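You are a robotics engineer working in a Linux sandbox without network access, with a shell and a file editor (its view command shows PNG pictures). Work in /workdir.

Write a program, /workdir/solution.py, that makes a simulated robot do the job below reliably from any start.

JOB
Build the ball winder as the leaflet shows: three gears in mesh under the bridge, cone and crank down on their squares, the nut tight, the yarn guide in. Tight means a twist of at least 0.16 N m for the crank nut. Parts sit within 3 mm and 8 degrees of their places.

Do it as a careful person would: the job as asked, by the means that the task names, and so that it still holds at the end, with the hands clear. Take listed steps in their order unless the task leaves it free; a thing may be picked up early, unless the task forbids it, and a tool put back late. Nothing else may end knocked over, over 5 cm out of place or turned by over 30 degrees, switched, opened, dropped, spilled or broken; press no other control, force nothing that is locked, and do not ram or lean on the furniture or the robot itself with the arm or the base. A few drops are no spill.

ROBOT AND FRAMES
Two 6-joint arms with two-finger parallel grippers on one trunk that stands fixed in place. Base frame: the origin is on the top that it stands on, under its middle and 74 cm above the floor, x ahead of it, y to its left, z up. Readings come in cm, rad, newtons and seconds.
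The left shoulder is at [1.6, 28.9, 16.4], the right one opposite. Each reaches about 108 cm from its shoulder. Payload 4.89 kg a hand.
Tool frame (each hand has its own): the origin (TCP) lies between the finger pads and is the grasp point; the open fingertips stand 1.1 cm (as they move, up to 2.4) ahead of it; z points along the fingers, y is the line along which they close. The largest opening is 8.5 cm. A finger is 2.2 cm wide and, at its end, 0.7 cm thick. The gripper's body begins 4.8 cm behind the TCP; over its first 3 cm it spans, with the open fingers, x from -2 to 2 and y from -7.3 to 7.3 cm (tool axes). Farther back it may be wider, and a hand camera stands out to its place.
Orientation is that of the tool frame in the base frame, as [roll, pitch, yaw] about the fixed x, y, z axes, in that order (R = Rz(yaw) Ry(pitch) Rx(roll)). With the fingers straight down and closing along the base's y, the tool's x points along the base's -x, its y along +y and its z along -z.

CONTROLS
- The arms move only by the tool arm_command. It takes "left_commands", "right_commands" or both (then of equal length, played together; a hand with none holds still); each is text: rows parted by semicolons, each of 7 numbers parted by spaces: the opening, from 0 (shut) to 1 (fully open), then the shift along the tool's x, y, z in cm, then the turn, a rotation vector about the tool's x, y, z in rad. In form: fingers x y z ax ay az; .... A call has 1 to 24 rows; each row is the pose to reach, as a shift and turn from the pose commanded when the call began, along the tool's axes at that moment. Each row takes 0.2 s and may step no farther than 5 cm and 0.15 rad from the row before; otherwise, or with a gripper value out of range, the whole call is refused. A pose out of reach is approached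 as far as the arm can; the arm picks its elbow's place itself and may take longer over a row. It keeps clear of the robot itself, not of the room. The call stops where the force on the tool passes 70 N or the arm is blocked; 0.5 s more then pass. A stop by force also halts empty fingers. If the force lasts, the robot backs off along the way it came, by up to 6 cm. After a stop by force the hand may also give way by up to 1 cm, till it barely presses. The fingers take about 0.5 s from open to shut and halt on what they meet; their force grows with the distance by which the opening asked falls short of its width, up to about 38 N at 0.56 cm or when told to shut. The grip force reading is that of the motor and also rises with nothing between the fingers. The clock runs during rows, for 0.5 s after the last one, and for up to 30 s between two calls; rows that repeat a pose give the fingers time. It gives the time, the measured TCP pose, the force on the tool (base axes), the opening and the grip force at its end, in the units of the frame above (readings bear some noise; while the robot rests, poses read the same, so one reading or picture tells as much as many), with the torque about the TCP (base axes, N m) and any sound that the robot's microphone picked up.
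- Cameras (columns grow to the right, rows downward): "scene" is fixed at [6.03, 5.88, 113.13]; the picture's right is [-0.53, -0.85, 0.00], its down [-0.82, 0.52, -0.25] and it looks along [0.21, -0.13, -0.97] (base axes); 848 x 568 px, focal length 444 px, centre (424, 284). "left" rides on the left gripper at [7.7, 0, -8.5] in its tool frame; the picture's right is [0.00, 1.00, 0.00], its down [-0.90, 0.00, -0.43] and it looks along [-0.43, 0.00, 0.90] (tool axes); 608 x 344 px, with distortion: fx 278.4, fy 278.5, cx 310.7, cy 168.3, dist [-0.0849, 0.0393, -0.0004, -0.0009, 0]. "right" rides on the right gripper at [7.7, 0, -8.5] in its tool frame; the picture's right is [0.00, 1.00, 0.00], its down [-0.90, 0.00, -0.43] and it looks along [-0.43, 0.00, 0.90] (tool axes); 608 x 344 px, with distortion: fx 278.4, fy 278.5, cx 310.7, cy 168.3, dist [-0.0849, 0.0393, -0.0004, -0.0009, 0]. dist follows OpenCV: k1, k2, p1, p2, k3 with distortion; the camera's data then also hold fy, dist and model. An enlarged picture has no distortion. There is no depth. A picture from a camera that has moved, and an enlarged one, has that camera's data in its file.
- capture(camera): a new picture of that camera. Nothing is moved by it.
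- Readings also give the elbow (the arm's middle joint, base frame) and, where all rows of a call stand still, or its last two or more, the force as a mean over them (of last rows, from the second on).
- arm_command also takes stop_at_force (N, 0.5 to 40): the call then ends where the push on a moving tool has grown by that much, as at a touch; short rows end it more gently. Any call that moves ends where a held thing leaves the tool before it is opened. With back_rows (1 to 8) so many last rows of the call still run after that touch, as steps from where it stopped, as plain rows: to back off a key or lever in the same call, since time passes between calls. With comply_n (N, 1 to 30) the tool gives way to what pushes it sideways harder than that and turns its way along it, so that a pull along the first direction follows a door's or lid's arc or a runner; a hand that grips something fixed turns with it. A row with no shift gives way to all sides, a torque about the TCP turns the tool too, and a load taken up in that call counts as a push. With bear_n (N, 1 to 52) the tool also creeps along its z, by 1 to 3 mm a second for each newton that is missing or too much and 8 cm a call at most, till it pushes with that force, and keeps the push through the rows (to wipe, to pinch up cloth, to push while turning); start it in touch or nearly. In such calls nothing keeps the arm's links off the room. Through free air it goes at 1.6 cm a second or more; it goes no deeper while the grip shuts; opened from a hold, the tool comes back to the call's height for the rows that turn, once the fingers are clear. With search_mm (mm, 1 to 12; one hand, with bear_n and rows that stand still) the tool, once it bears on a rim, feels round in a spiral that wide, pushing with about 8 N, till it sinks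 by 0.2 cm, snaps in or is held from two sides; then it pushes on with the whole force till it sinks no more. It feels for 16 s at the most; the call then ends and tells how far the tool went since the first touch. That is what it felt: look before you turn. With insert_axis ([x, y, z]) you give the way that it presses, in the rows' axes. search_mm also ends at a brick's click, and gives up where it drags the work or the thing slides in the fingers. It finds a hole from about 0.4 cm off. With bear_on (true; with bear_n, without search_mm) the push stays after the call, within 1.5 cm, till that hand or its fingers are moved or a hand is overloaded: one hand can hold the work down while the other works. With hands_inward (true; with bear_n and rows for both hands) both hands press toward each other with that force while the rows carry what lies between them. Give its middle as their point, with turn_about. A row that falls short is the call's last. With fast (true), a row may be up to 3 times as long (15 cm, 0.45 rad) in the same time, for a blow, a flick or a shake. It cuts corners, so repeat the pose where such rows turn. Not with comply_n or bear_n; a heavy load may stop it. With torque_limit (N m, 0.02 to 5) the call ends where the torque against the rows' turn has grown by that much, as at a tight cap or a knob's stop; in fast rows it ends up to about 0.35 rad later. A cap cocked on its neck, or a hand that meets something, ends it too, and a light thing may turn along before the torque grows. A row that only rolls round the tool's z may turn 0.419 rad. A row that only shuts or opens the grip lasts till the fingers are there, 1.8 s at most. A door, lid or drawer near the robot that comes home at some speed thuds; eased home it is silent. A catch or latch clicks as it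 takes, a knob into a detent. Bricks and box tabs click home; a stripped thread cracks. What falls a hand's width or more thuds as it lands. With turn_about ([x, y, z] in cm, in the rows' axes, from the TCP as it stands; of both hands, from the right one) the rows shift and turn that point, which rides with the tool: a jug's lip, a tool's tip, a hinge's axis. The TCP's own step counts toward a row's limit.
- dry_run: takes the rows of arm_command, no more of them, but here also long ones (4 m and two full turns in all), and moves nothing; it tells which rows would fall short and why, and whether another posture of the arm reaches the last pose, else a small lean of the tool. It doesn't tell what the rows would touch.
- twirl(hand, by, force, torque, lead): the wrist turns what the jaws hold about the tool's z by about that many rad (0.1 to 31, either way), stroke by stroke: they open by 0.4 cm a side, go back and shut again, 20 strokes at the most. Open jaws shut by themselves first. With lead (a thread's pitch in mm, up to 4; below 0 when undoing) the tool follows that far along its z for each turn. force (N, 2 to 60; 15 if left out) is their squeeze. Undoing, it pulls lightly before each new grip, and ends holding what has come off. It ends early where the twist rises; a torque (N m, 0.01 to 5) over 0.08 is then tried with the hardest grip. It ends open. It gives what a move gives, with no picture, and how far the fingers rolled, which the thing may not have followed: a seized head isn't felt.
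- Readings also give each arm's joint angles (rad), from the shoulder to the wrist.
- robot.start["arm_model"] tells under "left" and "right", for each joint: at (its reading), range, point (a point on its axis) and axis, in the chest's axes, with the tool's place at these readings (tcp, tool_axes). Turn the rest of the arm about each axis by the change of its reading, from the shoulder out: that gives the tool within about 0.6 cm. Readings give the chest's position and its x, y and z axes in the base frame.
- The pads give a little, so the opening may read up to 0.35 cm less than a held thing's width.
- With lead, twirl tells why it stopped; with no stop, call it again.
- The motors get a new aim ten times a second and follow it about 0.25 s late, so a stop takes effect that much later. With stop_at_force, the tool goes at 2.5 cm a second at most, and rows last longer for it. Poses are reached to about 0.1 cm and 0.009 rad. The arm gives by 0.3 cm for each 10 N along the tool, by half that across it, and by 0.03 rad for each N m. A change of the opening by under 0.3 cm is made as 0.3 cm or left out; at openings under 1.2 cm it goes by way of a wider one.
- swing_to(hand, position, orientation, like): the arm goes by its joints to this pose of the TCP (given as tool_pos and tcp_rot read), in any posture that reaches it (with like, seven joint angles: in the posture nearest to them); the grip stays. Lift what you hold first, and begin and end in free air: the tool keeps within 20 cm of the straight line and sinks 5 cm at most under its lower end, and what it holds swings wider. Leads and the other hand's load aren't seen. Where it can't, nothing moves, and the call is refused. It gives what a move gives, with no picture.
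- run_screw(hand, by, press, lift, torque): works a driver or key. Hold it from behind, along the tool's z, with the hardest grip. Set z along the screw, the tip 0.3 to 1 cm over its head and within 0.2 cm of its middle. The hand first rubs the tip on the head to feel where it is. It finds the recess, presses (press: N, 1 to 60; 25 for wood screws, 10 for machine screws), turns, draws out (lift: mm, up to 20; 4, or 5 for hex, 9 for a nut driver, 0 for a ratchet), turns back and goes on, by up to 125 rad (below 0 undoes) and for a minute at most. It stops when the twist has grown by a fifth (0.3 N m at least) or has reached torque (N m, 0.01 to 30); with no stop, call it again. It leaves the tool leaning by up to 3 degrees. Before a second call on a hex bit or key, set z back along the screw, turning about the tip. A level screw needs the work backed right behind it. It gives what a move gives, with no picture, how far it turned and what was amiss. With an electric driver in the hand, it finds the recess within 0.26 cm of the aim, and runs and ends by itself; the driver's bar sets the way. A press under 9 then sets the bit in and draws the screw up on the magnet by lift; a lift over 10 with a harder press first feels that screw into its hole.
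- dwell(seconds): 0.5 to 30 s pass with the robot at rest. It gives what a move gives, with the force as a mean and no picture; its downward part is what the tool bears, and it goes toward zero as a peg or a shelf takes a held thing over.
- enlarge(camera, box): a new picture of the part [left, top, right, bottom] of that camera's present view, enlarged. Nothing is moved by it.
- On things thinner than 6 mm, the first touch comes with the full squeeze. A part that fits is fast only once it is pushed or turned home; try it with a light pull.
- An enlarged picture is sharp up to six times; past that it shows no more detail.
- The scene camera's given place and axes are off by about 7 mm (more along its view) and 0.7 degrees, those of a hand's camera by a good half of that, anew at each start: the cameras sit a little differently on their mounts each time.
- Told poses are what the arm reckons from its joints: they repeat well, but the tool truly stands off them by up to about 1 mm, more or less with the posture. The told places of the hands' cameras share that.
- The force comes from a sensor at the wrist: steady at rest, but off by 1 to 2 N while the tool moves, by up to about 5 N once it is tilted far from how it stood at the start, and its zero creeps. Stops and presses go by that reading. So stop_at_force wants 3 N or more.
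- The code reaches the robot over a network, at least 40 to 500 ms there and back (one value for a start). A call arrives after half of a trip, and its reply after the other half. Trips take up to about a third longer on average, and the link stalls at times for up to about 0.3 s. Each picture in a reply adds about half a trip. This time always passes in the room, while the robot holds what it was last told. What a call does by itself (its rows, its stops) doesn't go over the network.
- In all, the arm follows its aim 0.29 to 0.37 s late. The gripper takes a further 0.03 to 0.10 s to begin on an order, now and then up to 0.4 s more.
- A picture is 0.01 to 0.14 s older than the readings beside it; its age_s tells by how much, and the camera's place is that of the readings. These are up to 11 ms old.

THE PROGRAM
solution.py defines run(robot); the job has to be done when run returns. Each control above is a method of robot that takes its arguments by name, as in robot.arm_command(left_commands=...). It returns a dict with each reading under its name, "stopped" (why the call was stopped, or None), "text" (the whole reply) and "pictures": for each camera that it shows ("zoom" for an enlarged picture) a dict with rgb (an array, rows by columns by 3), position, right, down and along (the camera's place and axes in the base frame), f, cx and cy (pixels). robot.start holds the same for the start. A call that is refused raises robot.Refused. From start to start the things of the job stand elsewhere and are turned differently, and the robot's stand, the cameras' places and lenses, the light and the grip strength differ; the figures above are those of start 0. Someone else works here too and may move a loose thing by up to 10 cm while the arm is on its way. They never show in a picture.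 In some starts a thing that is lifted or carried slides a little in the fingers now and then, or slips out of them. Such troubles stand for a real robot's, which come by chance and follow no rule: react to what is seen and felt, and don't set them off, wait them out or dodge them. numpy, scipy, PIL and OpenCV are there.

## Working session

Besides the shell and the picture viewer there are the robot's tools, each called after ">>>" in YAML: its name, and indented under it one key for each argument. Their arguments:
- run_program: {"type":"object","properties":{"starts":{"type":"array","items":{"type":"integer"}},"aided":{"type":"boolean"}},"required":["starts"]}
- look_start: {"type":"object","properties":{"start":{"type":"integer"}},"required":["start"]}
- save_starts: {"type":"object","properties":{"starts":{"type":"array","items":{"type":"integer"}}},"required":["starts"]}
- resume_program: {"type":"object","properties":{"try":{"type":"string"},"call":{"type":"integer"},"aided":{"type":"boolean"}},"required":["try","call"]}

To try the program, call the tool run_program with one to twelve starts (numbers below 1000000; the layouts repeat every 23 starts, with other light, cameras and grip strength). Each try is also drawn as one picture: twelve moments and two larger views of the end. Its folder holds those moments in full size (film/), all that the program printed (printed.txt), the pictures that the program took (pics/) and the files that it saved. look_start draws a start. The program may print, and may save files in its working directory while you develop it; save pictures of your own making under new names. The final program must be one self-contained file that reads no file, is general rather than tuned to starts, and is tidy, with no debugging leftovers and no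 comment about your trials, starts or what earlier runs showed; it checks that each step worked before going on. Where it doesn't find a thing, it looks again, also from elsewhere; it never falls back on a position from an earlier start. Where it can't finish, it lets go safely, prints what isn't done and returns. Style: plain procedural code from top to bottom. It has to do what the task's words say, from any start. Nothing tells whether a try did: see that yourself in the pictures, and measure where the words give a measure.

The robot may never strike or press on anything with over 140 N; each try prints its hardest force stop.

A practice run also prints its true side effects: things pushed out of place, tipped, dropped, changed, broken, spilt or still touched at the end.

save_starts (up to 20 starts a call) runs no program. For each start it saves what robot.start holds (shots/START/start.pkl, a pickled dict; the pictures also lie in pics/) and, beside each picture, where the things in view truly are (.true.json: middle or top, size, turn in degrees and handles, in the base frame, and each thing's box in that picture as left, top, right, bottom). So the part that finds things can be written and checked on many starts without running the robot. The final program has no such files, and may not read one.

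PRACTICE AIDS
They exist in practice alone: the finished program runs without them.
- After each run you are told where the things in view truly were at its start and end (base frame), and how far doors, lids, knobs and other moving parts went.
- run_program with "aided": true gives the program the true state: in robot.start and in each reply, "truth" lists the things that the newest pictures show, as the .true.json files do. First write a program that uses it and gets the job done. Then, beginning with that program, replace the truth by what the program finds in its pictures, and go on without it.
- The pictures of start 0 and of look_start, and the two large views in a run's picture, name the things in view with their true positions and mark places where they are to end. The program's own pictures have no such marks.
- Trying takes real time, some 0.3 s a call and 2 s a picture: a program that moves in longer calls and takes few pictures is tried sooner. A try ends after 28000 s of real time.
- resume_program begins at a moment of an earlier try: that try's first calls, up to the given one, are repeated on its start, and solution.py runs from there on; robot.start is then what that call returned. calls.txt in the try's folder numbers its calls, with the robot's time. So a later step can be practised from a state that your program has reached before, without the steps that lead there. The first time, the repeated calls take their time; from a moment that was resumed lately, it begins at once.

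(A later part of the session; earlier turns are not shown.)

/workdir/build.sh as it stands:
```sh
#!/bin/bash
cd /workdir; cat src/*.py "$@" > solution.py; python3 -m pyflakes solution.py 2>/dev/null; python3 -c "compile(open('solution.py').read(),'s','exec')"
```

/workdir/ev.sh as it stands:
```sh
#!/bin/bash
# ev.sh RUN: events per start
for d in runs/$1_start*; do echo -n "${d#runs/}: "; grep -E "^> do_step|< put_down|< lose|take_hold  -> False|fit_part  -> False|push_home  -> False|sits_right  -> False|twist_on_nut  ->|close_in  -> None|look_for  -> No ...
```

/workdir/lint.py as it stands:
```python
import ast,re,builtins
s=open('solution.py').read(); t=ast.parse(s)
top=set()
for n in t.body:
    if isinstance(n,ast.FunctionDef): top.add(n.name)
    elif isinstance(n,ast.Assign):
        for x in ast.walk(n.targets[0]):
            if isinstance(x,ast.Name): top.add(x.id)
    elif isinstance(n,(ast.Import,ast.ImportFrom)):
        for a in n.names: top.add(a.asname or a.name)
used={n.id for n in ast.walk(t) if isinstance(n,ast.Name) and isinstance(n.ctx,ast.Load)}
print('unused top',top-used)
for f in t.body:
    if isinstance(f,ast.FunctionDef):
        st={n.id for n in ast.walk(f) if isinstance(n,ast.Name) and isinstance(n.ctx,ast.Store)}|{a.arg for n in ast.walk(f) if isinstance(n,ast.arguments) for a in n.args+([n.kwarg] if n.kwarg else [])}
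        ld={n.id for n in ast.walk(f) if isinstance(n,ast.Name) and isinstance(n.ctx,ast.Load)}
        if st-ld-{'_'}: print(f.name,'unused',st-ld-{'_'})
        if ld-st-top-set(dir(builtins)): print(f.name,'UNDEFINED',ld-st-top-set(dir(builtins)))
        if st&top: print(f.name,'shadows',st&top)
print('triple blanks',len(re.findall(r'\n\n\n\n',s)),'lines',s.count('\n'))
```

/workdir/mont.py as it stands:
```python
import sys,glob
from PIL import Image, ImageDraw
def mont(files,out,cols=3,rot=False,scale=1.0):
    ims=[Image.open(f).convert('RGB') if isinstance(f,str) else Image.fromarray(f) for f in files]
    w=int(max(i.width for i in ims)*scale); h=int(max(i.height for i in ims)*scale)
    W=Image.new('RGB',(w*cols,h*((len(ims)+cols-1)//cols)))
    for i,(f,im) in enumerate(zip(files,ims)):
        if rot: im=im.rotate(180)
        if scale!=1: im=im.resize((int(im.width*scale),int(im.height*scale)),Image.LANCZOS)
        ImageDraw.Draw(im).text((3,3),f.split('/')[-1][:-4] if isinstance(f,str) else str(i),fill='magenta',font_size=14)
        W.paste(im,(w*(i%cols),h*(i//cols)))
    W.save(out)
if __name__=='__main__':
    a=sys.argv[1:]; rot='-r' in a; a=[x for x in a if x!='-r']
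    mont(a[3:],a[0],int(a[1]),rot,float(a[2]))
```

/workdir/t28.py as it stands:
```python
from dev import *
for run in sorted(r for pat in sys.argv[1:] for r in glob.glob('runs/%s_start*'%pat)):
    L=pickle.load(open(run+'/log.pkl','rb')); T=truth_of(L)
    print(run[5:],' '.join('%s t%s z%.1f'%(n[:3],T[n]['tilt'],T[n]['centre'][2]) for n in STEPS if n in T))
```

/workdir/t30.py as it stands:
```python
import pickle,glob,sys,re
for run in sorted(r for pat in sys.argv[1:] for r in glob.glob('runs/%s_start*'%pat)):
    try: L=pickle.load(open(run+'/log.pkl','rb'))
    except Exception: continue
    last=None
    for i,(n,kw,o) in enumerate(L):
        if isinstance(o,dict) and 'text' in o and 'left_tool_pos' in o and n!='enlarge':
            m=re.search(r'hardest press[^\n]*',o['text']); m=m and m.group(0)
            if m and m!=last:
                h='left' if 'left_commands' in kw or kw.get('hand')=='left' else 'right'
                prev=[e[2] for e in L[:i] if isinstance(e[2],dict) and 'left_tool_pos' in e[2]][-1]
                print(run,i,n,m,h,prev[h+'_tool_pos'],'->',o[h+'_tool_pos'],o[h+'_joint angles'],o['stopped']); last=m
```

>>> run_program:
  starts: [119,128,129,130,131,132,133,134,135,136,137,138]
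  aided: true

```text
start 119: the program ran to its end; ended at 686 s after 360 calls; force stops 0; side effects: none; picture: runs/042_start119/film.png
truly, at the start (base frame, cm): large gear middle [20.9, 28.1, 3.3], turned -79.0 degrees; idler gear middle [32.8, 31.6, 2.1], turned -150.0 degrees; small gear middle [37.2, 21.2, 3.3], turned -61.0 degrees; gear bridge middle [34.2, 2.0, 2.2], turned -90.0 degrees; winding cone middle [36.8, -17.3, 4.9], turned -114.0 degrees; winder crank middle [11.3, -26.8, 2.7], turned 34.0 degrees; yarn guide middle [28.7, -29.0, 6.5], turned -90.0 degrees; crank nut middle [20.5, -35.9, 1.9], turned -138.0 degrees; ball winder leaflet middle [58.5, 2.0, 13.3], turned -90.0 degrees
truly, at the end (base frame, cm): large gear middle [22.6, 8.2, 4.7], turned -89.0 degrees; idler gear middle [22.7, 1.8, 3.5], turned 160.0 degrees; gear bridge middle [22.7, 3.8, 5.4], turned -90.0 degrees; winding cone middle [22.7, -2.5, 9.9], turned -125.0 degrees; winder crank middle [20.2, 8.1, 8.0], turned -180.0 degrees; yarn guide middle [22.7, -9.2, 7.7], turned 0.0 degrees; crank nut middle [22.6, 8.2, 8.1], turned -56.0 degrees
The winder is built.
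cpu 77 s, pictures 77

start 128: the program ran to its end; ended at 626 s after 332 calls; force stops 0; side effects: none; picture: runs/042_start128/film.png
truly, at the start (base frame, cm): large gear middle [21.3, 25.0, 3.3], turned 175.0 degrees; idler gear middle [34.4, 30.8, 2.1], turned 71.0 degrees; small gear middle [36.6, 17.8, 3.3], turned -23.0 degrees; gear bridge middle [39.2, -2.9, 2.2], turned -90.0 degrees; winding cone middle [42.2, -24.9, 4.9], turned 146.0 degrees; winder crank middle [15.8, -27.2, 2.2], turned 47.0 degrees; yarn guide middle [33.7, -34.0, 6.5], turned -90.0 degrees; crank nut middle [22.8, -34.4, 1.9], turned -29.0 degrees; ball winder leaflet middle [63.0, -4.9, 13.3], turned -90.0 degrees; winder project board middle [35.7, -3.0, 1.4], turned -90.0 degrees; winder base middle [27.7, -3.0, 4.7], turned -90.0 degrees
truly, at the end (base frame, cm): large gear middle [27.6, 3.2, 4.7], turned -180.0 degrees; idler gear middle [27.7, -3.2, 3.5], turned -20.0 degrees; gear bridge middle [27.6, -1.1, 5.4], turned -89.0 degrees; winding cone middle [27.7, -7.4, 9.9], turned -176.0 degrees; winder crank middle [25.2, 3.2, 8.0], turned -180.0 degrees; yarn guide middle [27.7, -14.2, 7.7], turned 2.0 degrees; crank nut middle [27.6, 3.2, 8.1], turned -33.0 degrees
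The winder is built.
cpu 50 s, pictures 70

start 129: the program ran to its end; ended at 793 s after 344 calls; force stops 0; side effects: none; picture: runs/042_start129/film.png
truly, at the start (base frame, cm): large gear middle [17.9, 26.5, 3.3], turned -1.0 degrees; idler gear middle [30.8, 30.5, 2.1], turned 158.0 degrees; small gear middle [42.4, 6.1, 3.3], turned 171.0 degrees; winding cone middle [34.6, -19.6, 4.9], turned -134.0 degrees; winder crank middle [11.4, -13.7, 2.7], turned 22.0 degrees; yarn guide middle [28.7, -29.0, 6.5], turned -90.0 degrees; crank nut middle [18.7, -42.2, 1.4], turned -2.0 degrees; ball winder leaflet middle [58.1, -0.5, 13.3], turned -90.0 degrees; winder project board middle [30.7, 2.0, 1.4], turned -90.0 degrees
truly, at the end (base frame, cm): small gear middle [22.7, -2.5, 4.7], turned 125.0 degrees; gear bridge middle [22.7, 3.8, 5.4], turned -90.0 degrees; winding cone middle [22.7, -2.5, 9.9], turned -145.0 degrees; winder crank middle [20.2, 8.1, 8.0], turned -179.0 degrees; yarn guide middle [22.7, -9.2, 7.7], turned 1.0 degrees
The winder is built.
cpu 104 s, pictures 76

start 130: the program ran to its end; ended at 781 s after 352 calls; force stops 0; side effects: none; picture: runs/042_start130/film.png
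truly, at the start (base frame, cm): large gear middle [20.6, 35.2, 3.3], turned -163.0 degrees; idler gear middle [36.5, 34.4, 2.1], turned -137.0 degrees; small gear middle [30.6, 18.9, 3.3], turned -162.0 degrees; gear bridge middle [34.2, 2.0, 2.2], turned -90.0 degrees; winding cone middle [35.5, -18.8, 4.9], turned -135.0 degrees; winder crank middle [18.7, -25.4, 3.6], turned -131.0 degrees; yarn guide middle [28.7, -29.0, 6.5], turned -90.0 degrees; crank nut middle [19.8, -34.9, 1.9], turned 35.0 degrees; ball winder leaflet middle [58.5, 2.0, 13.3], turned -90.0 degrees
truly, at the end (base frame, cm): large gear middle [22.6, 8.2, 4.7], turned -179.0 degrees; idler gear middle [22.6, 1.8, 3.5], turned 180.0 degrees; gear bridge middle [22.7, 3.8, 5.4], turned -90.0 degrees; winding cone middle [22.7, -2.5, 9.9], turned -103.0 degrees; winder crank middle [20.2, 8.1, 8.0], turned -179.0 degrees; yarn guide middle [22.7, -9.2, 7.7], turned 1.0 degrees; crank nut middle [22.6, 8.2, 8.1], turned 169.0 degrees
The winder is built.
cpu 81 s, pictures 77

start 131: the program ran to its end; ended at 641 s after 314 calls; force stops 0; side effects: none; picture: runs/042_start131/film.png
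truly, at the start (base frame, cm): large gear middle [17.8, 22.6, 3.0], turned -175.0 degrees; idler gear middle [38.6, 39.9, 2.1], turned -176.0 degrees; small gear middle [49.0, 2.0, 3.3], turned 119.0 degrees; gear bridge middle [39.2, 2.0, 2.2], turned -90.0 degrees; winding cone middle [43.3, -18.1, 4.9], turned 139.0 degrees; winder crank middle [15.6, -8.8, 2.2], turned -27.0 degrees; yarn guide middle [33.7, -29.0, 6.5], turned -90.0 degrees; crank nut middle [24.4, -14.1, 1.9], turned -70.0 degrees; ball winder leaflet middle [63.5, 2.0, 13.3], turned -90.0 degrees; winder project board middle [35.7, 2.0, 1.4], turned -90.0 degrees; winder base middle [27.7, 2.0, 4.7], turned -90.0 degrees
truly, at the end (base frame, cm): large gear middle [27.5, 8.1, 4.7], turned -179.0 degrees; idler gear middle [27.6, 1.8, 3.5], turned 81.0 degrees; small gear middle [27.6, -2.5, 4.7], turned 89.0 degrees; gear bridge middle [27.5, 3.8, 5.4], turned -89.0 degrees; winding cone middle [27.6, -2.5, 9.9], turned 89.0 degrees; winder crank middle [25.1, 8.1, 8.0], turned -180.0 degrees; yarn guide middle [27.7, -9.3, 7.7], turned 0.0 degrees; crank nut middle [27.5, 8.2, 8.1], turned -78.0 degrees
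The winder is built.
cpu 78 s, pictures 70

start 132: the program ran to its end; ended at 727 s after 321 calls; force stops 0; side effects: none; picture: runs/042_start132/film.png
truly, at the start (base frame, cm): large gear middle [20.4, 33.7, 3.3], turned -139.0 degrees; idler gear middle [35.2, 27.0, 2.1], turned 98.0 degrees; small gear middle [31.9, 17.9, 3.3], turned -87.0 degrees; gear bridge middle [34.2, 2.0, 2.2], turned -90.0 degrees; winding cone middle [35.6, -20.1, 4.9], turned -152.0 degrees; winder crank middle [9.9, -20.1, 2.2], turned -67.0 degrees; yarn guide middle [28.7, -29.0, 6.5], turned -90.0 degrees; crank nut middle [25.9, -37.4, 1.9], turned 85.0 degrees; ball winder leaflet middle [58.5, 2.0, 13.3], turned -90.0 degrees; winder project board middle [30.7, 2.0, 1.4], turned -90.0 degrees
truly, at the end (base frame, cm): large gear middle [22.6, 8.2, 4.7], turned -180.0 degrees; idler gear middle [22.7, 1.8, 3.5], turned 60.0 degrees; gear bridge middle [22.6, 3.8, 5.4], turned -90.0 degrees; winding cone middle [22.6, -2.5, 9.9], turned -123.0 degrees; winder crank middle [20.2, 8.1, 8.0], turned -180.0 degrees; yarn guide middle [22.7, -9.2, 7.7], turned 0.0 degrees; crank nut middle [22.6, 8.2, 8.1], turned 79.0 degrees
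The winder is built.
cpu 50 s, pictures 70

start 133: the program ran to its end; ended at 685 s after 375 calls; force stops 0; side effects: none; picture: runs/042_start133/film.png
truly, at the start (base frame, cm): idler gear middle [43.0, 29.7, 2.1], turned -81.0 degrees; small gear middle [47.5, -2.6, 3.3], turned 27.0 degrees; gear bridge middle [39.2, 2.0, 2.2], turned -90.0 degrees; winding cone middle [42.5, -17.1, 4.9], turned -153.0 degrees; winder crank middle [28.1, -39.6, 3.1], turned 87.0 degrees; yarn guide middle [33.7, -29.0, 6.5], turned -90.0 degrees; crank nut middle [29.4, -27.2, 1.9], turned -104.0 degrees; ball winder leaflet middle [63.5, 2.0, 13.3], turned -90.0 degrees; winder project board middle [35.7, 2.0, 1.4], turned -90.0 degrees; winder base middle [27.7, 2.0, 4.7], turned -90.0 degrees
truly, at the end (base frame, cm): idler gear middle [27.6, 1.8, 3.5], turned -119.0 degrees; small gear middle [27.7, -2.4, 4.7], turned 54.0 degrees; gear bridge middle [27.6, 3.8, 5.4], turned -89.0 degrees; winding cone middle [27.6, -2.4, 9.9], turned -126.0 degrees; yarn guide middle [27.7, -9.2, 7.7], turned 0.0 degrees
The winder is built.
cpu 68 s, pictures 82

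start 134: the program ran to its end; ended at 684 s after 362 calls; force stops 0; side effects: none; picture: runs/042_start134/film.png
truly, at the start (base frame, cm): large gear middle [20.7, 37.9, 3.3], turned -131.0 degrees; idler gear middle [31.6, 31.6, 2.1], turned 17.0 degrees; small gear middle [41.5, 13.1, 3.3], turned -95.0 degrees; gear bridge middle [34.2, 2.0, 2.2], turned -90.0 degrees; winding cone middle [35.0, -17.6, 4.9], turned -97.0 degrees; winder crank middle [20.0, -19.8, 3.4], turned 2.0 degrees; yarn guide middle [28.7, -29.0, 6.5], turned -90.0 degrees; crank nut middle [23.6, -28.3, 1.9], turned 56.0 degrees; ball winder leaflet middle [58.5, 2.0, 13.3], turned -90.0 degrees; winder project board middle [30.7, 2.0, 1.4], turned -90.0 degrees; winder base middle [22.7, 2.0, 4.7], turned -90.0 degrees
truly, at the end (base frame, cm): large gear middle [22.7, 8.2, 4.7], turned -180.0 degrees; idler gear middle [22.7, 1.8, 3.5], turned -20.0 degrees; gear bridge middle [22.7, 3.8, 5.4], turned -90.0 degrees; winding cone middle [22.7, -2.5, 9.9], turned -69.0 degrees; winder crank middle [20.3, 8.2, 8.0], turned 180.0 degrees; yarn guide middle [22.7, -9.2, 7.7], turned 1.0 degrees; crank nut middle [22.7, 8.2, 8.1], turned 11.0 degrees
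The winder is built.
cpu 73 s, pictures 77

start 135: the program ran to its end; ended at 751 s after 374 calls; force stops 0; side effects: none; picture: runs/042_start135/film.png
truly, at the start (base frame, cm): large gear middle [22.5, 39.7, 3.3], turned -90.0 degrees; idler gear middle [38.4, 31.6, 2.1], turned -65.0 degrees; small gear middle [42.1, 12.0, 3.3], turned 170.0 degrees; gear bridge middle [34.2, 2.0, 2.2], turned -90.0 degrees; winding cone middle [29.8, -16.9, 4.9], turned 99.0 degrees; winder crank middle [12.9, 0.5, 2.7], turned 103.0 degrees; yarn guide middle [28.7, -29.0, 6.5], turned -90.0 degrees; crank nut middle [16.5, -34.1, 1.9], turned 158.0 degrees; ball winder leaflet middle [58.5, 2.0, 13.3], turned -90.0 degrees; winder project board middle [30.7, 2.0, 1.4], turned -90.0 degrees; winder base middle [22.7, 2.0, 4.7], turned -90.0 degrees
truly, at the end (base frame, cm): large gear middle [22.7, 8.2, 4.7], turned -90.0 degrees; idler gear middle [22.7, 1.8, 3.5], turned -119.0 degrees; small gear middle [22.7, -2.5, 4.7], turned 125.0 degrees; gear bridge middle [22.7, 3.7, 5.4], turned -90.0 degrees; winding cone middle [22.7, -2.5, 9.9], turned 124.0 degrees; winder crank middle [20.3, 8.1, 8.0], turned 180.0 degrees; yarn guide middle [22.7, -9.3, 7.7], turned 0.0 degrees; crank nut middle [22.6, 8.1, 8.1], turned -169.0 degrees
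The winder is built.
cpu 169 s, pictures 82

start 136: the program ran to its end; ended at 753 s after 371 calls; force stops 0; side effects: none; picture: runs/042_start136/film.png
truly, at the start (base frame, cm): large gear middle [11.9, -4.3, 2.9], turned 83.0 degrees; idler gear middle [29.9, 38.8, 2.1], turned 39.0 degrees; small gear middle [33.4, 21.7, 3.3], turned -6.0 degrees; gear bridge middle [34.2, 2.1, 2.2], turned -90.0 degrees; winding cone middle [28.7, -19.0, 4.9], turned -90.0 degrees; winder crank middle [16.3, -36.2, 3.1], turned -94.0 degrees; yarn guide middle [28.7, -29.0, 6.5], turned -90.0 degrees; crank nut middle [24.7, -29.7, 1.9], turned 73.0 degrees; ball winder leaflet middle [58.5, 2.0, 13.3], turned -90.0 degrees; winder project board middle [30.7, 2.0, 1.4], turned -90.0 degrees; winder base middle [22.7, 2.0, 4.7], turned -90.0 degrees
truly, at the end (base frame, cm): large gear middle [22.7, 8.2, 4.7], turned 0.0 degrees; idler gear middle [22.7, 1.8, 3.5], turned 0.0 degrees; gear bridge middle [22.7, 3.9, 5.4], turned -90.0 degrees; winding cone middle [22.7, -2.4, 9.9], turned -55.0 degrees; winder crank middle [20.3, 8.2, 8.0], turned 179.0 degrees; yarn guide middle [22.7, -9.2, 7.7], turned 0.0 degrees; crank nut middle [22.7, 8.2, 8.1], turned -124.0 degrees
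The winder is built.
cpu 99 s, pictures 78

start 137: the program ran to its end; ended at 782 s after 415 calls; force stops 0; side effects: none; picture: runs/042_start137/film.png
truly, at the start (base frame, cm): large gear middle [16.0, 25.0, 2.9], turned -30.0 degrees; idler gear middle [36.8, 30.0, 2.1], turned 37.0 degrees; small gear middle [40.7, 13.5, 3.3], turned -34.0 degrees; gear bridge middle [39.2, -3.0, 2.2], turned -90.0 degrees; winding cone middle [33.7, -24.0, 4.9], turned -90.0 degrees; winder crank middle [18.0, -28.5, 2.8], turned -20.0 degrees; yarn guide middle [33.7, -34.0, 6.5], turned -90.0 degrees; crank nut middle [28.6, -41.4, 1.9], turned -66.0 degrees; ball winder leaflet middle [63.5, -3.0, 13.3], turned -90.0 degrees; winder project board middle [35.7, -3.0, 1.4], turned -90.0 degrees
truly, at the end (base frame, cm): large gear middle [27.6, 3.2, 4.7], turned 1.0 degrees; idler gear middle [27.6, -3.2, 3.5], turned -60.0 degrees; small gear middle [27.7, -7.4, 4.7], turned -90.0 degrees; gear bridge middle [27.6, -1.1, 5.4], turned -90.0 degrees; winding cone middle [27.7, -7.5, 9.9], turned -90.0 degrees; winder crank middle [25.2, 3.2, 8.0], turned -180.0 degrees; yarn guide middle [27.7, -14.2, 7.7], turned 1.0 degrees; crank nut middle [27.6, 3.2, 8.1], turned -33.0 degrees
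The winder is built.
cpu 185 s, pictures 88

start 138: the program ran to its end; ended at 732 s after 372 calls; force stops 0; side effects: none; picture: runs/042_start138/film.png
truly, at the start (base frame, cm): large gear middle [16.7, 22.2, 2.9], turned -145.0 degrees; idler gear middle [36.9, 32.2, 2.1], turned 68.0 degrees; small gear middle [38.9, 14.9, 3.3], turned -53.0 degrees; gear bridge middle [39.2, -3.0, 2.2], turned -90.0 degrees; winding cone middle [45.6, -21.3, 4.9], turned -108.0 degrees; winder crank middle [18.0, -32.6, 2.8], turned -51.0 degrees; yarn guide middle [33.7, -34.0, 6.5], turned -90.0 degrees; crank nut middle [11.9, -3.3, 1.0], turned -32.0 degrees; ball winder leaflet middle [63.5, -3.0, 13.3], turned -90.0 degrees; winder project board middle [35.7, -3.0, 1.4], turned -90.0 degrees; winder base middle [27.7, -3.0, 4.7], turned -90.0 degrees
truly, at the end (base frame, cm): large gear middle [27.7, 3.2, 4.7], turned 180.0 degrees; idler gear middle [27.7, -3.2, 3.5], turned 21.0 degrees; gear bridge middle [27.7, -1.2, 5.4], turned -90.0 degrees; winding cone middle [27.7, -7.5, 9.9], turned -92.0 degrees; winder crank middle [25.3, 3.2, 8.0], turned 180.0 degrees; yarn guide middle [27.7, -14.2, 7.7], turned 0.0 degrees; crank nut middle [27.6, 3.2, 8.1], turned 169.0 degrees
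The winder is built.
cpu 95 s, pictures 78
```

```bash
cd /workdir && rm -rf src_042 && cp -r src src_042 && ./build.sh; ./ev.sh 042; for d in runs/042_start*; do echo "== ${d#runs/042_}: none $(grep -c 'ROUTE none' $d/notes.txt)"; grep -h "ROUTE" $d/notes.txt | sed 's/^ *ROUTE //' | cut -c1-120 | head -9; done; python3 t30.py 042 2>&1 | tail -15; python3 t28.py 042 | tail -14
```

```text
042_start119: [cr] pd [nu] pd 0.03 0.45 [gu] srch 
042_start128: [nu] pd srch 0.04 0.42 [gu] 
042_start129: [nu] pd pd 0.34 [gu] 
042_start130: [id] TH! [nu] pd 0.01 0.27 [gu] 
042_start131: [nu] 0.02 0.51 [gu] 
042_start132: [nu] pd 0.04 0.31 [gu] 
042_start133: [la] CI! [cr] pd [nu] 0.46 SIT! 0.46 [gu] 
042_start134: [cr] pd [nu] pd srch 0.02 0.41 [gu] 
042_start135: [la] CI! [cr] LOSE pd [nu] pd srch 0.33 [gu] srch 
042_start136: [cr] pd [nu] pd srch 0.04 0.28 [gu] 
042_start137: [id] LOSE FIT! [cr] pd TH! [nu] pd 0.03 0.39 [gu] 
042_start138: [cr] pd [nu] pd -0.01 0.26 [gu] 
== start119: none 0
tight 0.94 base ends 2.60 0.94 0.3s
tight 1.11 base ends 2.66 1.20 0.2s
tight 1.20 base ends 2.51 1.20 0.2s
tight 1.20 base ends 2.13 1.20 0.2s
tight 1.11 small ends 2.67 1.11 0.2s
== start128: none 0
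tight 0.96 base ends 2.56 0.96 0.3s
tight 1.19 base ends 2.65 1.20 0.2s
tight 1.20 base ends 1.81 1.20 0.3s
tight 1.06 base ends 2.60 1.20 0.1s
tight 1.12 small ends 2.64 1.12 0.2s
tight 1.17 base ends 1.30 1.22 0.1s
== start129: none 0
tight 0.94 base ends 2.63 0.94 0.3s
tight 1.20 base ends 2.59 1.20 0.2s
tight 1.20 base ends 2.24 1.20 0.3s
tight 1.07 base ends 2.52 1.20 0.2s
tight 1.11 small ends 2.66 1.11 0.2s
== start130: none 0
tight 0.94 base ends 2.62 0.94 0.2s
tight 1.20 base ends 2.45 1.20 0.2s
tight 1.20 base ends 2.33 1.20 0.1s
tight 0.86 guide ends 3.00 0.86 0.1s
tight 1.06 guide ends 1.06 2.25 1.1s
tight 1.07 base ends 2.62 1.20 0.1s
tight 1.10 small ends 2.66 1.10 0.2s
== start131: none 0
tight 0.96 base ends 2.67 0.96 0.4s
tight 1.10 base ends 2.65 1.20 0.1s
tight 1.20 base ends 1.58 1.20 0.4s
tight 1.20 base ends 1.75 1.20 0.1s
tight 1.07 small ends 2.56 1.07 0.2s
== start132: none 0
tight 0.94 base ends 2.61 0.94 0.2s
tight 1.14 base ends 2.67 1.20 0.2s
tight 1.20 base ends 2.33 1.20 0.1s
tight 1.20 base ends 2.60 1.20 0.2s
tight 1.15 small ends 2.64 1.15 0.2s
== start133: none 0
tight 0.93 base ends 2.56 0.93 0.3s
tight 1.13 base ends 2.59 1.20 0.1s
tight 1.20 base ends 2.35 1.20 0.1s
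tight 1.20 base ends 1.76 1.20 0.2s
tight 1.11 small ends 2.62 1.11 0.2s
== start134: none 0
tight 0.94 base ends 2.55 0.94 0.3s
tight 1.20 base ends 2.60 1.20 0.2s
tight 1.20 base ends 2.29 1.20 0.2s
tight 1.12 guide ends 1.12 2.11 1.2s
tight 1.15 base ends 2.59 1.20 0.2s
tight 1.16 small ends 2.65 1.16 0.2s
== start135: none 0
tight 0.93 base ends 2.51 0.93 0.3s
tight 1.20 base ends 2.55 1.20 0.2s
tight 1.20 base ends 2.16 1.20 0.3s
tight 0.29 guide ends 2.89 0.29 0.1s
tight 0.70 guide ends 0.70 1.55 0.0s
tight 0.70 guide ends 0.70 2.25 0.2s
tight 1.13 base ends 2.59 1.20 0.2s
tight 1.14 small ends 1.92 1.14 0.1s
== start136: none 0
tight 1.16 bracket ends 1.63 1.36 3.9s
tight 0.93 base ends 2.52 0.93 0.3s
tight 1.19 base ends 2.58 1.20 0.2s
tight 1.07 guide ends 2.39 1.07 0.0s
tight 0.50 board ends 0.50 2.25 1.1s
tight 1.05 base ends 2.53 1.20 0.2s
tight 0.92 guide ends 0.92 2.25 0.8s
tight 1.11 base ends 2.59 1.20 0.2s
tight 1.13 small ends 2.58 1.13 0.1s
== start137: none 0
tight 0.95 base ends 2.55 0.95 0.4s
tight 0.95 base ends 2.56 0.95 0.3s
tight 1.05 base ends 2.59 1.20 0.2s
tight 1.20 base ends 2.12 1.20 0.3s
tight 1.20 base ends 2.52 1.20 0.2s
tight 1.12 small ends 2.66 1.12 0.1s
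tight 1.19 base ends 1.36 1.22 0.1s
== start138: none 0
tight 0.93 base ends 2.57 0.93 0.4s
tight 1.07 base ends 2.57 1.20 0.1s
tight 1.16 base ends 2.54 1.20 0.6s
tight 1.20 base ends 2.59 1.20 0.2s
tight 1.12 small ends 2.64 1.12 0.2s
tight 1.18 base ends 1.30 1.22 0.1s
042_start119 lar t0 z4.7 idl t0 z3.5 sma t0 z4.7 bri t0 z5.4 cra t3 z8.0 nut t0 z8.1 con t0 z9.9 gui t0 z7.7
042_start128 lar t0 z4.7 idl t0 z3.5 sma t0 z4.7 bri t0 z5.4 cra t3 z8.0 nut t0 z8.1 con t0 z9.9 gui t0 z7.7
042_start129 lar t0 z4.7 idl t0 z3.5 sma t0 z4.7 bri t0 z5.4 cra t3 z8.0 nut t0 z8.1 con t0 z9.9 gui t0 z7.7
042_start130 lar t0 z4.7 idl t0 z3.5 sma t0 z4.7 bri t0 z5.4 cra t3 z8.0 nut t0 z8.1 con t0 z9.9 gui t0 z7.7
042_start131 lar t0 z4.7 idl t0 z3.5 sma t0 z4.7 bri t0 z5.4 cra t3 z8.0 nut t0 z8.1 con t0 z9.9 gui t0 z7.7
042_start132 lar t0 z4.7 idl t0 z3.5 sma t0 z4.7 bri t0 z5.4 cra t3 z8.0 nut t0 z8.1 con t0 z9.9 gui t0 z7.7
042_start133 lar t0 z4.7 idl t0 z3.5 sma t0 z4.7 bri t0 z5.4 cra t3 z8.0 nut t0 z8.1 con t0 z9.9 gui t0 z7.7
042_start134 lar t0 z4.7 idl t0 z3.5 sma t0 z4.7 bri t0 z5.4 cra t3 z8.0 nut t0 z8.1 con t0 z9.9 gui t0 z7.7
042_start135 lar t0 z4.7 idl t0 z3.5 sma t0 z4.7 bri t0 z5.4 cra t3 z8.0 nut t0 z8.1 con t0 z9.9 gui t0 z7.7
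042_start136 lar t0 z4.7 idl t0 z3.5 sma t0 z4.7 bri t0 z5.4 cra t3 z8.0 nut t0 z8.1 con t0 z9.9 gui t0 z7.7
042_start137 lar t0 z4.7 idl t0 z3.5 sma t0 z4.7 bri t0 z5.4 cra t3 z8.0 nut t0 z8.1 con t0 z9.9 gui t0 z7.7
042_start138 lar t0 z4.7 idl t0 z3.5 sma t0 z4.7 bri t0 z5.4 cra t3 z8.0 nut t0 z8.1 con t0 z9.9 gui t0 z7.7
```

```bash
cd /workdir && awk '/> tighten/,/^> do_step  cone/' runs/042_start133/notes.txt | cut -c1-200 | head -50
```

```text
  > tighten  right #260 t=369
    #261 t=374 arm_command {'bear_n': 5, 'comply_n': 2} [27.77, 8.28, 10.66] F [1.7, 1.5, 4.2] M [0.09, -0.07, 0.03] w 2.72 |  []
    #262 t=434 twirl {'hand': 'right', 'by': 15.707963267948966, 'lead': 1.25, 'torque': 0.21} [27.64, 8.22, 10.34] F [0.3, 0.5, 0.0] M [-0.06, 0.03, 0.0] w 4.12 |  ['fingers rolled: 15.533', 'strokes
    refined nut [pic59] 0.69 (27.59 8.25 7.72 h-82.5 t0.4) by [-0.04  0.02  0.04] [-0.3   0.01 -1.08]
    #265 t=496 twirl {'hand': 'right', 'by': 15.707963267948966, 'lead': 1.25, 'torque': 0.21} [27.63, 8.17, 10.11] F [0.4, 0.9, 0.7] M [-0.14, 0.05, 0.01] w 4.12 |  ['fingers rolled: 15.533', 'stroke
    refined nut [pic60] 0.69 (27.58 8.23 7.41 h-72.1 t0.4) by [-0.05  0.07 -0.05] [ 0.53  0.49 -0.97]
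    #268 t=532 twirl {'hand': 'right', 'by': 12.566370614359172, 'lead': 1.25, 'torque': 0.21} [27.56, 8.18, 9.98] F [0.5, 0.7, -0.1] M [-0.09, 0.06, 0.02] w 4.12 | the twist at the wrist rose to the 
    refined nut [pic61] 0.67 (27.52 8.15 7.28 h101.8 t0.1) by [-0.07 -0.03 -0.05] [ 0.21  0.13 -6.24]
    > twist_on_nut  right #270 t=534
    < twist_on_nut  -> 0.46  
  < tighten  -> True  
  > sits_right  right nut #280 t=548
    = follow_base  [pic62] -> True (27.55 1.94 -0.01 h0.4 t0.0) sup 0.92 
    = follow_crank  [pic62] -> None (27.65 8.15 6.04 h178.4 t5.5) 
    refined nut [pic63] 0.17 (27.33 8.04 7.53 h101.3 t4.3) by [-0.12 -0.08  0.25] [-1.54  4.01 -0.51]
  < sits_right  -> False  
  > look_for  nut #284 t=550
    > confirm  nut (27.33 8.04 7.53 h101.3 t4.3) #284 t=550
      = locate  nut [pic64] (27.33 8.04 7.53 h101.3 t4.3) -> [0.80 (27.69 8.15 7.33 h90.9 t0.3)]  
    < confirm  -> [pic64]  
  < look_for  -> [pic64]  
  > close_in  nut [pic64] False #290 t=559
    refined nut [pic65] 0.54 (27.66 8.15 7.32 h91.0 t0.3) by [-0.02 -0.   -0.01] [0.2  0.07 0.14]
    refined nut [pic64 pic65] 0.61 (27.66 8.14 7.30 h91.0 t0.6) by [ 0.01 -0.01 -0.02] [-0.48  0.78 -0.04]
  < close_in  -> plan[left direct=True cost=0.4 w=4.6/6.8 G=(0.00 0.00 2.69 h-135.0 t0.0)]  
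  = follow_base  [pic66] -> True (27.73 1.94 -0.01 h0.7 t0.0) sup 0.88 
  = is_seated  nut 1.00 -> True off [-0.02 -0.01 -0.74  0.55  0.32 -0.  ] 
  > take_hold  nut plan[left direct=True cost=0.4 w=4.6/6.8 G=(0.00 0.00 2.69 h-135.0 t0.0)] #295 t=564
    #297 t=568 arm_command {'stop_at_force': 8} [27.74, 8.15, 10.02] F [-0.5, 0.0, 0.1] M [-0.02, -0.05, 0.0] w 4.64 |  []
  < take_hold  -> True  
  > tighten  left #298 t=570
    #299 t=581 twirl {'hand': 'left', 'by': 15.707963267948966, 'lead': 1.25, 'torque': 0.21} [27.71, 8.13, 10.05] F [-0.2, -0.1, -0.3] M [0.01, -0.01, -0.01] w 4.12 | the twist at the wrist rose to t
    refined nut [pic67] 0.62 (27.64 8.18 7.30 h92.7 t0.1) by [-0.06  0.06 -0.06] [ 0.52 -0.42  4.49]
    > twist_on_nut  left #301 t=582
    < twist_on_nut  -> 0.46  
  < tighten  -> True  
  > sits_right  left nut #311 t=596
    = follow_base  [pic68] -> True (27.70 1.95 -0.01 h0.8 t0.0) sup 0.89 
    = follow_crank  [pic68] -> None (27.75 8.16 6.04 h-177.2 t5.5) 
    refined nut [pic69] 0.62 (27.64 8.16 7.31 h90.8 t0.1) by [ 0.   -0.01  0.01] [-0.18 -0.1  -1.87]
    = is_seated  nut -> True off [-0.   -0.02 -0.73 -0.08  0.09 -0.  ] 
  < sits_right  -> True  
< do_step  -> True  (6s)
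> do_step  cone #315 t=599
```

```bash
cd /workdir && ./build.sh && python3 lint.py && awk 'length>120' solution.py | wc -l && grep -c "development" solution.py; md5sum solution.py
```

```text
unused top {'run'}
run UNDEFINED {'refusal'}
triple blanks 0 lines 1752
0
0
1e3ad149c984ec025e685016da6ee650  solution.py
```

>>> run_program:
  starts: [1001,1002,1003,1004,1005,1006,1007,1008,1009,1010,1011,1012]

```text
start 1001: the program ran to its end; ended at 796 s after 351 calls; force stops 0; side effects: none; picture: runs/043_start1001/film.png
truly, at the start (base frame, cm): large gear middle [21.1, 37.8, 3.3], turned -163.0 degrees; idler gear middle [30.7, 35.6, 2.1], turned 104.0 degrees; small gear middle [35.9, 23.9, 3.3], turned 47.0 degrees; gear bridge middle [34.2, 2.0, 2.2], turned -90.0 degrees; winding cone middle [40.5, -16.9, 4.9], turned -99.0 degrees; winder crank middle [22.7, -41.0, 2.5], turned -175.0 degrees; yarn guide middle [28.7, -29.0, 6.5], turned -90.0 degrees; crank nut middle [24.2, -31.3, 1.9], turned -45.0 degrees; ball winder leaflet middle [58.5, 2.0, 13.3], turned -90.0 degrees; winder project board middle [30.7, 2.0, 1.4], turned -90.0 degrees
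truly, at the end (base frame, cm): large gear middle [22.7, 8.2, 4.7], turned 180.0 degrees; idler gear middle [22.7, 1.9, 3.5], turned 60.0 degrees; small gear middle [22.7, -2.4, 4.7], turned -17.0 degrees; gear bridge middle [22.7, 3.9, 5.4], turned -90.0 degrees; winding cone middle [22.7, -2.4, 9.9], turned -109.0 degrees; winder crank middle [20.3, 8.2, 8.0], turned 179.0 degrees; yarn guide middle [22.7, -9.2, 7.7], turned -179.0 degrees; crank nut middle [22.6, 8.2, 8.1], turned -71.0 degrees
The winder is built.

start 1002: the program ran to its end; ended at 840 s after 412 calls; force stops 0; side effects: none; picture: runs/043_start1002/film.png
truly, at the start (base frame, cm): large gear middle [21.3, 25.0, 3.3], turned 175.0 degrees; idler gear middle [34.4, 30.8, 2.1], turned 71.0 degrees; small gear middle [36.6, 17.8, 3.3], turned -23.0 degrees; gear bridge middle [39.2, -2.9, 2.2], turned -90.0 degrees; winding cone middle [42.2, -24.9, 4.9], turned 146.0 degrees; winder crank middle [15.8, -27.2, 2.2], turned 47.0 degrees; yarn guide middle [33.7, -34.0, 6.5], turned -90.0 degrees; crank nut middle [22.8, -34.4, 1.9], turned -29.0 degrees; ball winder leaflet middle [63.0, -4.9, 13.3], turned -90.0 degrees; winder project board middle [35.7, -3.0, 1.4], turned -90.0 degrees; winder base middle [27.7, -3.0, 4.7], turned -90.0 degrees
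truly, at the end (base frame, cm): large gear middle [27.5, 3.2, 4.7], turned -180.0 degrees; idler gear middle [27.6, -3.2, 3.5], turned -19.0 degrees; gear bridge middle [27.6, -1.2, 5.4], turned -89.0 degrees; winding cone middle [27.7, -7.5, 9.9], turned 178.0 degrees; winder crank middle [25.2, 3.2, 8.0], turned -180.0 degrees; yarn guide middle [27.7, -14.2, 7.7], turned 1.0 degrees; crank nut middle [27.5, 3.2, 8.1], turned -34.0 degrees
The winder is built.

start 1003: the program ran to its end; ended at 777 s after 367 calls; force stops 0; side effects: none; picture: runs/043_start1003/film.png
truly, at the start (base frame, cm): large gear middle [17.9, 26.5, 3.3], turned -1.0 degrees; idler gear middle [30.8, 30.5, 2.1], turned 158.0 degrees; small gear middle [42.4, 6.1, 3.3], turned 171.0 degrees; gear bridge middle [34.2, 2.0, 2.2], turned -90.0 degrees; winding cone middle [34.6, -19.6, 4.9], turned -134.0 degrees; winder crank middle [11.4, -13.7, 2.7], turned 22.0 degrees; yarn guide middle [28.7, -29.0, 6.5], turned -90.0 degrees; crank nut middle [18.7, -42.2, 1.4], turned -2.0 degrees; ball winder leaflet middle [58.1, -0.5, 13.3], turned -90.0 degrees; winder project board middle [30.7, 2.0, 1.4], turned -90.0 degrees; winder base middle [22.7, 2.0, 4.7], turned -90.0 degrees
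truly, at the end (base frame, cm): large gear middle [22.6, 8.2, 4.7], turned 1.0 degrees; small gear middle [22.7, -2.5, 4.7], turned 127.0 degrees; gear bridge middle [22.6, 3.8, 5.4], turned -90.0 degrees; winding cone middle [22.7, -2.5, 9.9], turned -143.0 degrees; winder crank middle [20.2, 8.1, 8.0], turned -180.0 degrees; yarn guide middle [22.7, -9.3, 7.7], turned 1.0 degrees; crank nut middle [22.6, 8.2, 8.1], turned 124.0 degrees
The winder is built.

start 1004: the program ran to its end; ended at 652 s after 318 calls; force stops 0; side effects: none; picture: runs/043_start1004/film.png
truly, at the start (base frame, cm): large gear middle [20.6, 35.2, 3.3], turned -163.0 degrees; idler gear middle [36.5, 34.4, 2.1], turned -137.0 degrees; small gear middle [30.6, 18.9, 3.3], turned -162.0 degrees; gear bridge middle [34.2, 2.0, 2.2], turned -90.0 degrees; winding cone middle [35.5, -18.8, 4.9], turned -135.0 degrees; yarn guide middle [28.7, -29.0, 6.5], turned -90.0 degrees; crank nut middle [19.8, -34.9, 1.9], turned 35.0 degrees; ball winder leaflet middle [58.5, 2.0, 13.3], turned -90.0 degrees; winder project board middle [30.7, 2.0, 1.4], turned -90.0 degrees; winder base middle [22.7, 2.0, 4.7], turned -90.0 degrees
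truly, at the end (base frame, cm): large gear middle [22.5, 8.2, 4.7], turned -180.0 degrees; idler gear middle [22.6, 1.8, 3.5], turned -179.0 degrees; gear bridge middle [22.5, 3.8, 5.4], turned -89.0 degrees; winding cone middle [22.7, -2.4, 9.9], turned -105.0 degrees; winder crank middle [20.1, 8.2, 8.0], turned 180.0 degrees; yarn guide middle [22.7, -9.2, 7.7], turned 2.0 degrees; crank nut middle [22.5, 8.2, 8.1], turned 35.0 degrees
The winder is built.

start 1005: the program ran to its end; ended at 670 s after 328 calls; force stops 0; side effects: none; picture: runs/043_start1005/film.png
truly, at the start (base frame, cm): large gear middle [17.8, 22.6, 3.0], turned -175.0 degrees; idler gear middle [38.6, 39.9, 2.1], turned -176.0 degrees; small gear middle [49.0, 2.0, 3.3], turned 119.0 degrees; gear bridge middle [39.2, 2.1, 2.2], turned -90.0 degrees; winding cone middle [43.3, -18.1, 4.9], turned 139.0 degrees; winder crank middle [15.6, -8.8, 2.2], turned -27.0 degrees; yarn guide middle [33.7, -29.0, 6.5], turned -90.0 degrees; crank nut middle [24.4, -14.1, 1.9], turned -70.0 degrees; ball winder leaflet middle [63.5, 2.0, 13.3], turned -90.0 degrees; winder project board middle [35.7, 2.0, 1.4], turned -90.0 degrees; winder base middle [27.7, 2.0, 4.7], turned -90.0 degrees
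truly, at the end (base frame, cm): large gear middle [27.7, 8.2, 4.7], turned -180.0 degrees; idler gear middle [27.7, 1.9, 3.5], turned 141.0 degrees; small gear middle [27.7, -2.5, 4.7], turned 87.0 degrees; gear bridge middle [27.7, 3.8, 5.4], turned -90.0 degrees; winding cone middle [27.7, -2.5, 9.9], turned 177.0 degrees; winder crank middle [25.3, 8.2, 8.0], turned 180.0 degrees; yarn guide middle [27.7, -9.2, 7.7], turned 0.0 degrees; crank nut middle [27.6, 8.2, 8.1], turned -79.0 degrees
The winder is built.

start 1006: the program ran to its end; ended at 889 s after 376 calls; force stops 0; side effects: none; picture: runs/043_start1006/film.png
truly, at the start (base frame, cm): large gear middle [20.4, 33.7, 3.3], turned -139.0 degrees; idler gear middle [35.2, 27.0, 2.1], turned 98.0 degrees; small gear middle [31.9, 17.9, 3.3], turned -87.0 degrees; gear bridge middle [34.2, 2.0, 2.2], turned -90.0 degrees; winding cone middle [35.6, -20.1, 4.9], turned -152.0 degrees; winder crank middle [9.9, -20.1, 2.2], turned -67.0 degrees; yarn guide middle [28.7, -29.0, 6.5], turned -90.0 degrees; crank nut middle [25.9, -37.4, 1.9], turned 85.0 degrees; ball winder leaflet middle [58.5, 2.0, 13.3], turned -90.0 degrees; winder project board middle [30.7, 2.0, 1.4], turned -90.0 degrees; winder base middle [22.7, 2.0, 4.7], turned -90.0 degrees
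truly, at the end (base frame, cm): large gear middle [22.6, 8.2, 4.7], turned -180.0 degrees; idler gear middle [22.6, 1.8, 3.5], turned 60.0 degrees; small gear middle [22.7, -2.4, 4.7], turned -126.0 degrees; gear bridge middle [22.6, 3.8, 5.4], turned -90.0 degrees; winding cone middle [22.7, -2.4, 9.9], turned -128.0 degrees; winder crank middle [20.2, 8.2, 8.0], turned -180.0 degrees; yarn guide middle [22.7, -9.2, 7.7], turned -2.0 degrees; crank nut middle [22.6, 8.2, 8.1], turned 81.0 degrees
The winder is built.

start 1007: the program ran to its end; ended at 668 s after 334 calls; force stops 0; side effects: none; picture: runs/043_start1007/film.png
truly, at the start (base frame, cm): large gear middle [28.3, 38.9, 3.3], turned -74.0 degrees; idler gear middle [43.0, 29.7, 2.1], turned -81.0 degrees; small gear middle [47.5, -2.6, 3.3], turned 27.0 degrees; gear bridge middle [39.2, 2.1, 2.2], turned -90.0 degrees; winding cone middle [42.5, -17.1, 4.9], turned -153.0 degrees; winder crank middle [28.1, -39.6, 3.1], turned 87.0 degrees; yarn guide middle [33.7, -29.0, 6.5], turned -90.0 degrees; crank nut middle [29.4, -27.2, 1.9], turned -104.0 degrees; ball winder leaflet middle [63.5, 2.0, 13.3], turned -90.0 degrees; winder project board middle [35.7, 2.0, 1.4], turned -90.0 degrees; winder base middle [27.7, 2.0, 4.7], turned -90.0 degrees
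truly, at the end (base frame, cm): idler gear middle [27.7, 1.8, 3.5], turned -140.0 degrees; small gear middle [27.7, -2.5, 4.7], turned 54.0 degrees; gear bridge middle [27.8, 3.7, 5.4], turned -90.0 degrees; winding cone middle [27.8, -2.5, 9.9], turned -126.0 degrees; yarn guide middle [27.8, -9.3, 7.7], turned 0.0 degrees
The winder is built.

start 1008: the program ran to its end; ended at 712 s after 355 calls; force stops 0; side effects: none; picture: runs/043_start1008/film.png
truly, at the start (base frame, cm): large gear middle [20.7, 37.9, 3.3], turned -131.0 degrees; idler gear middle [31.6, 31.6, 2.1], turned 17.0 degrees; small gear middle [41.5, 13.1, 3.3], turned -95.0 degrees; gear bridge middle [34.2, 2.0, 2.2], turned -90.0 degrees; winding cone middle [35.0, -17.6, 4.9], turned -97.0 degrees; winder crank middle [20.0, -19.8, 3.4], turned 2.0 degrees; yarn guide middle [28.7, -29.0, 6.5], turned -90.0 degrees; crank nut middle [23.6, -28.3, 1.9], turned 56.0 degrees; ball winder leaflet middle [58.5, 2.0, 13.3], turned -90.0 degrees; winder project board middle [30.7, 2.0, 1.4], turned -90.0 degrees
truly, at the end (base frame, cm): large gear middle [22.6, 8.2, 4.7], turned 180.0 degrees; idler gear middle [22.6, 1.8, 3.5], turned -40.0 degrees; gear bridge middle [22.6, 3.8, 5.4], turned -90.0 degrees; winding cone middle [22.7, -2.4, 9.9], turned -72.0 degrees; winder crank middle [20.3, 8.2, 8.0], turned 179.0 degrees; yarn guide middle [22.7, -9.3, 7.7], turned 1.0 degrees; crank nut middle [22.6, 8.2, 8.1], turned 12.0 degrees
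The winder is built.

start 1009: the program ran to its end; ended at 777 s after 373 calls; force stops 0; side effects: none; picture: runs/043_start1009/film.png
truly, at the start (base frame, cm): large gear middle [22.5, 39.7, 3.3], turned -90.0 degrees; idler gear middle [38.4, 31.6, 2.1], turned -65.0 degrees; small gear middle [42.1, 12.0, 3.3], turned 170.0 degrees; gear bridge middle [34.2, 2.0, 2.2], turned -90.0 degrees; winding cone middle [29.8, -16.9, 4.9], turned 99.0 degrees; winder crank middle [12.9, 0.5, 2.7], turned 103.0 degrees; yarn guide middle [28.7, -29.0, 6.5], turned -90.0 degrees; ball winder leaflet middle [58.5, 2.0, 13.3], turned -90.0 degrees; winder project board middle [30.7, 2.0, 1.4], turned -90.0 degrees
truly, at the end (base frame, cm): small gear middle [22.7, -2.4, 4.7], turned 127.0 degrees; gear bridge middle [22.6, 3.8, 5.4], turned -90.0 degrees; winding cone middle [22.7, -2.4, 9.9], turned 127.0 degrees; winder crank middle [20.3, 8.2, 8.0], turned -180.0 degrees; yarn guide middle [22.7, -9.2, 7.7], turned 1.0 degrees
The winder is built.

start 1010: the program ran to its end; ended at 728 s after 375 calls; force stops 0; side effects: none; picture: runs/043_start1010/film.png
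truly, at the start (base frame, cm): large gear middle [11.9, -4.3, 2.9], turned 83.0 degrees; idler gear middle [29.9, 38.8, 2.1], turned 39.0 degrees; small gear middle [33.4, 21.7, 3.3], turned -6.0 degrees; gear bridge middle [34.2, 2.1, 2.2], turned -90.0 degrees; winding cone middle [28.7, -19.0, 4.9], turned -90.0 degrees; winder crank middle [16.3, -36.2, 3.1], turned -94.0 degrees; yarn guide middle [28.7, -29.0, 6.5], turned -90.0 degrees; crank nut middle [24.7, -29.7, 1.9], turned 73.0 degrees; ball winder leaflet middle [58.5, 2.0, 13.3], turned -90.0 degrees; winder project board middle [30.7, 2.0, 1.4], turned -90.0 degrees
truly, at the end (base frame, cm): large gear middle [22.7, 8.2, 4.7], turned 0.0 degrees; idler gear middle [22.7, 1.8, 3.5], turned 0.0 degrees; gear bridge middle [22.7, 3.8, 5.4], turned -90.0 degrees; winding cone middle [22.7, -2.5, 9.9], turned -55.0 degrees; winder crank middle [20.3, 8.2, 8.0], turned 180.0 degrees; yarn guide middle [22.7, -9.2, 7.7], turned 0.0 degrees; crank nut middle [22.7, 8.2, 8.1], turned -124.0 degrees
The winder is built.

start 1011: the program ran to its end; ended at 704 s after 355 calls; force stops 0; side effects: none; picture: runs/043_start1011/film.png
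truly, at the start (base frame, cm): large gear middle [16.0, 25.0, 2.9], turned -30.0 degrees; small gear middle [40.7, 13.5, 3.3], turned -34.0 degrees; gear bridge middle [39.2, -2.9, 2.2], turned -90.0 degrees; winding cone middle [33.7, -24.0, 4.9], turned -90.0 degrees; winder crank middle [18.0, -28.5, 2.8], turned -20.0 degrees; yarn guide middle [33.7, -34.0, 6.5], turned -90.0 degrees; crank nut middle [28.6, -41.4, 1.9], turned -66.0 degrees; ball winder leaflet middle [63.5, -3.0, 13.3], turned -90.0 degrees; winder project board middle [35.7, -3.0, 1.4], turned -90.0 degrees; winder base middle [27.7, -3.0, 4.7], turned -90.0 degrees
truly, at the end (base frame, cm): large gear middle [27.6, 3.2, 4.7], turned 0.0 degrees; idler gear middle [27.6, -3.1, 3.5], turned -40.0 degrees; small gear middle [27.6, -7.4, 4.7], turned -89.0 degrees; gear bridge middle [27.6, -1.1, 5.4], turned -89.0 degrees; winding cone middle [27.7, -7.4, 9.9], turned -89.0 degrees; winder crank middle [25.2, 3.2, 8.0], turned 180.0 degrees; yarn guide middle [27.7, -14.2, 7.7], turned 0.0 degrees; crank nut middle [27.6, 3.2, 8.1], turned -34.0 degrees
The winder is built.

start 1012: the program ran to its end; ended at 815 s after 382 calls; force stops 0; side effects: none; picture: runs/043_start1012/film.png
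truly, at the start (base frame, cm): large gear middle [16.7, 22.2, 2.9], turned -145.0 degrees; idler gear middle [36.9, 32.2, 2.1], turned 68.0 degrees; small gear middle [38.9, 14.9, 3.3], turned -53.0 degrees; gear bridge middle [39.2, -2.9, 2.2], turned -90.0 degrees; winding cone middle [45.6, -21.3, 4.9], turned -108.0 degrees; winder crank middle [18.0, -32.6, 2.8], turned -50.0 degrees; yarn guide middle [33.7, -34.0, 6.5], turned -90.0 degrees; crank nut middle [11.9, -3.3, 1.0], turned -32.0 degrees; ball winder leaflet middle [63.5, -3.0, 13.3], turned -90.0 degrees; winder project board middle [35.7, -3.0, 1.4], turned -90.0 degrees
truly, at the end (base frame, cm): large gear middle [27.5, 3.2, 4.7], turned -180.0 degrees; idler gear middle [27.6, -3.2, 3.5], turned 21.0 degrees; small gear middle [27.7, -7.4, 4.7], turned -91.0 degrees; gear bridge middle [27.6, -1.2, 5.4], turned -89.0 degrees; winding cone middle [27.7, -7.5, 9.9], turned -92.0 degrees; winder crank middle [25.1, 3.2, 8.0], turned -180.0 degrees; yarn guide middle [27.7, -14.3, 7.7], turned 1.0 degrees; crank nut middle [27.5, 3.2, 8.1], turned 169.0 degrees
The winder is built.
```

```bash
cd /workdir && cat > endm.py <<'EOF'
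import sys,glob
from mont import mont
from PIL import Image, ImageDraw
import numpy as np
fs=[]
for d in sorted(glob.glob('runs/%s_start*'%sys.argv[1])):
    z=sorted(glob.glob(d+'/pics/*_zoom.png'),key=lambda f:int(f.split('/')[-1].split('_')[0]))
    im=Image.open(z[-2]).convert('RGB').rotate(180); ImageDraw.Draw(im).text((30,3),d.split('start')[1],fill='red',font_size=26); fs.append(np.array(im))
mont(fs,'v/a.png',3,False,0.8)
EOF
python3 endm.py 043
```

```text
(no output)
```

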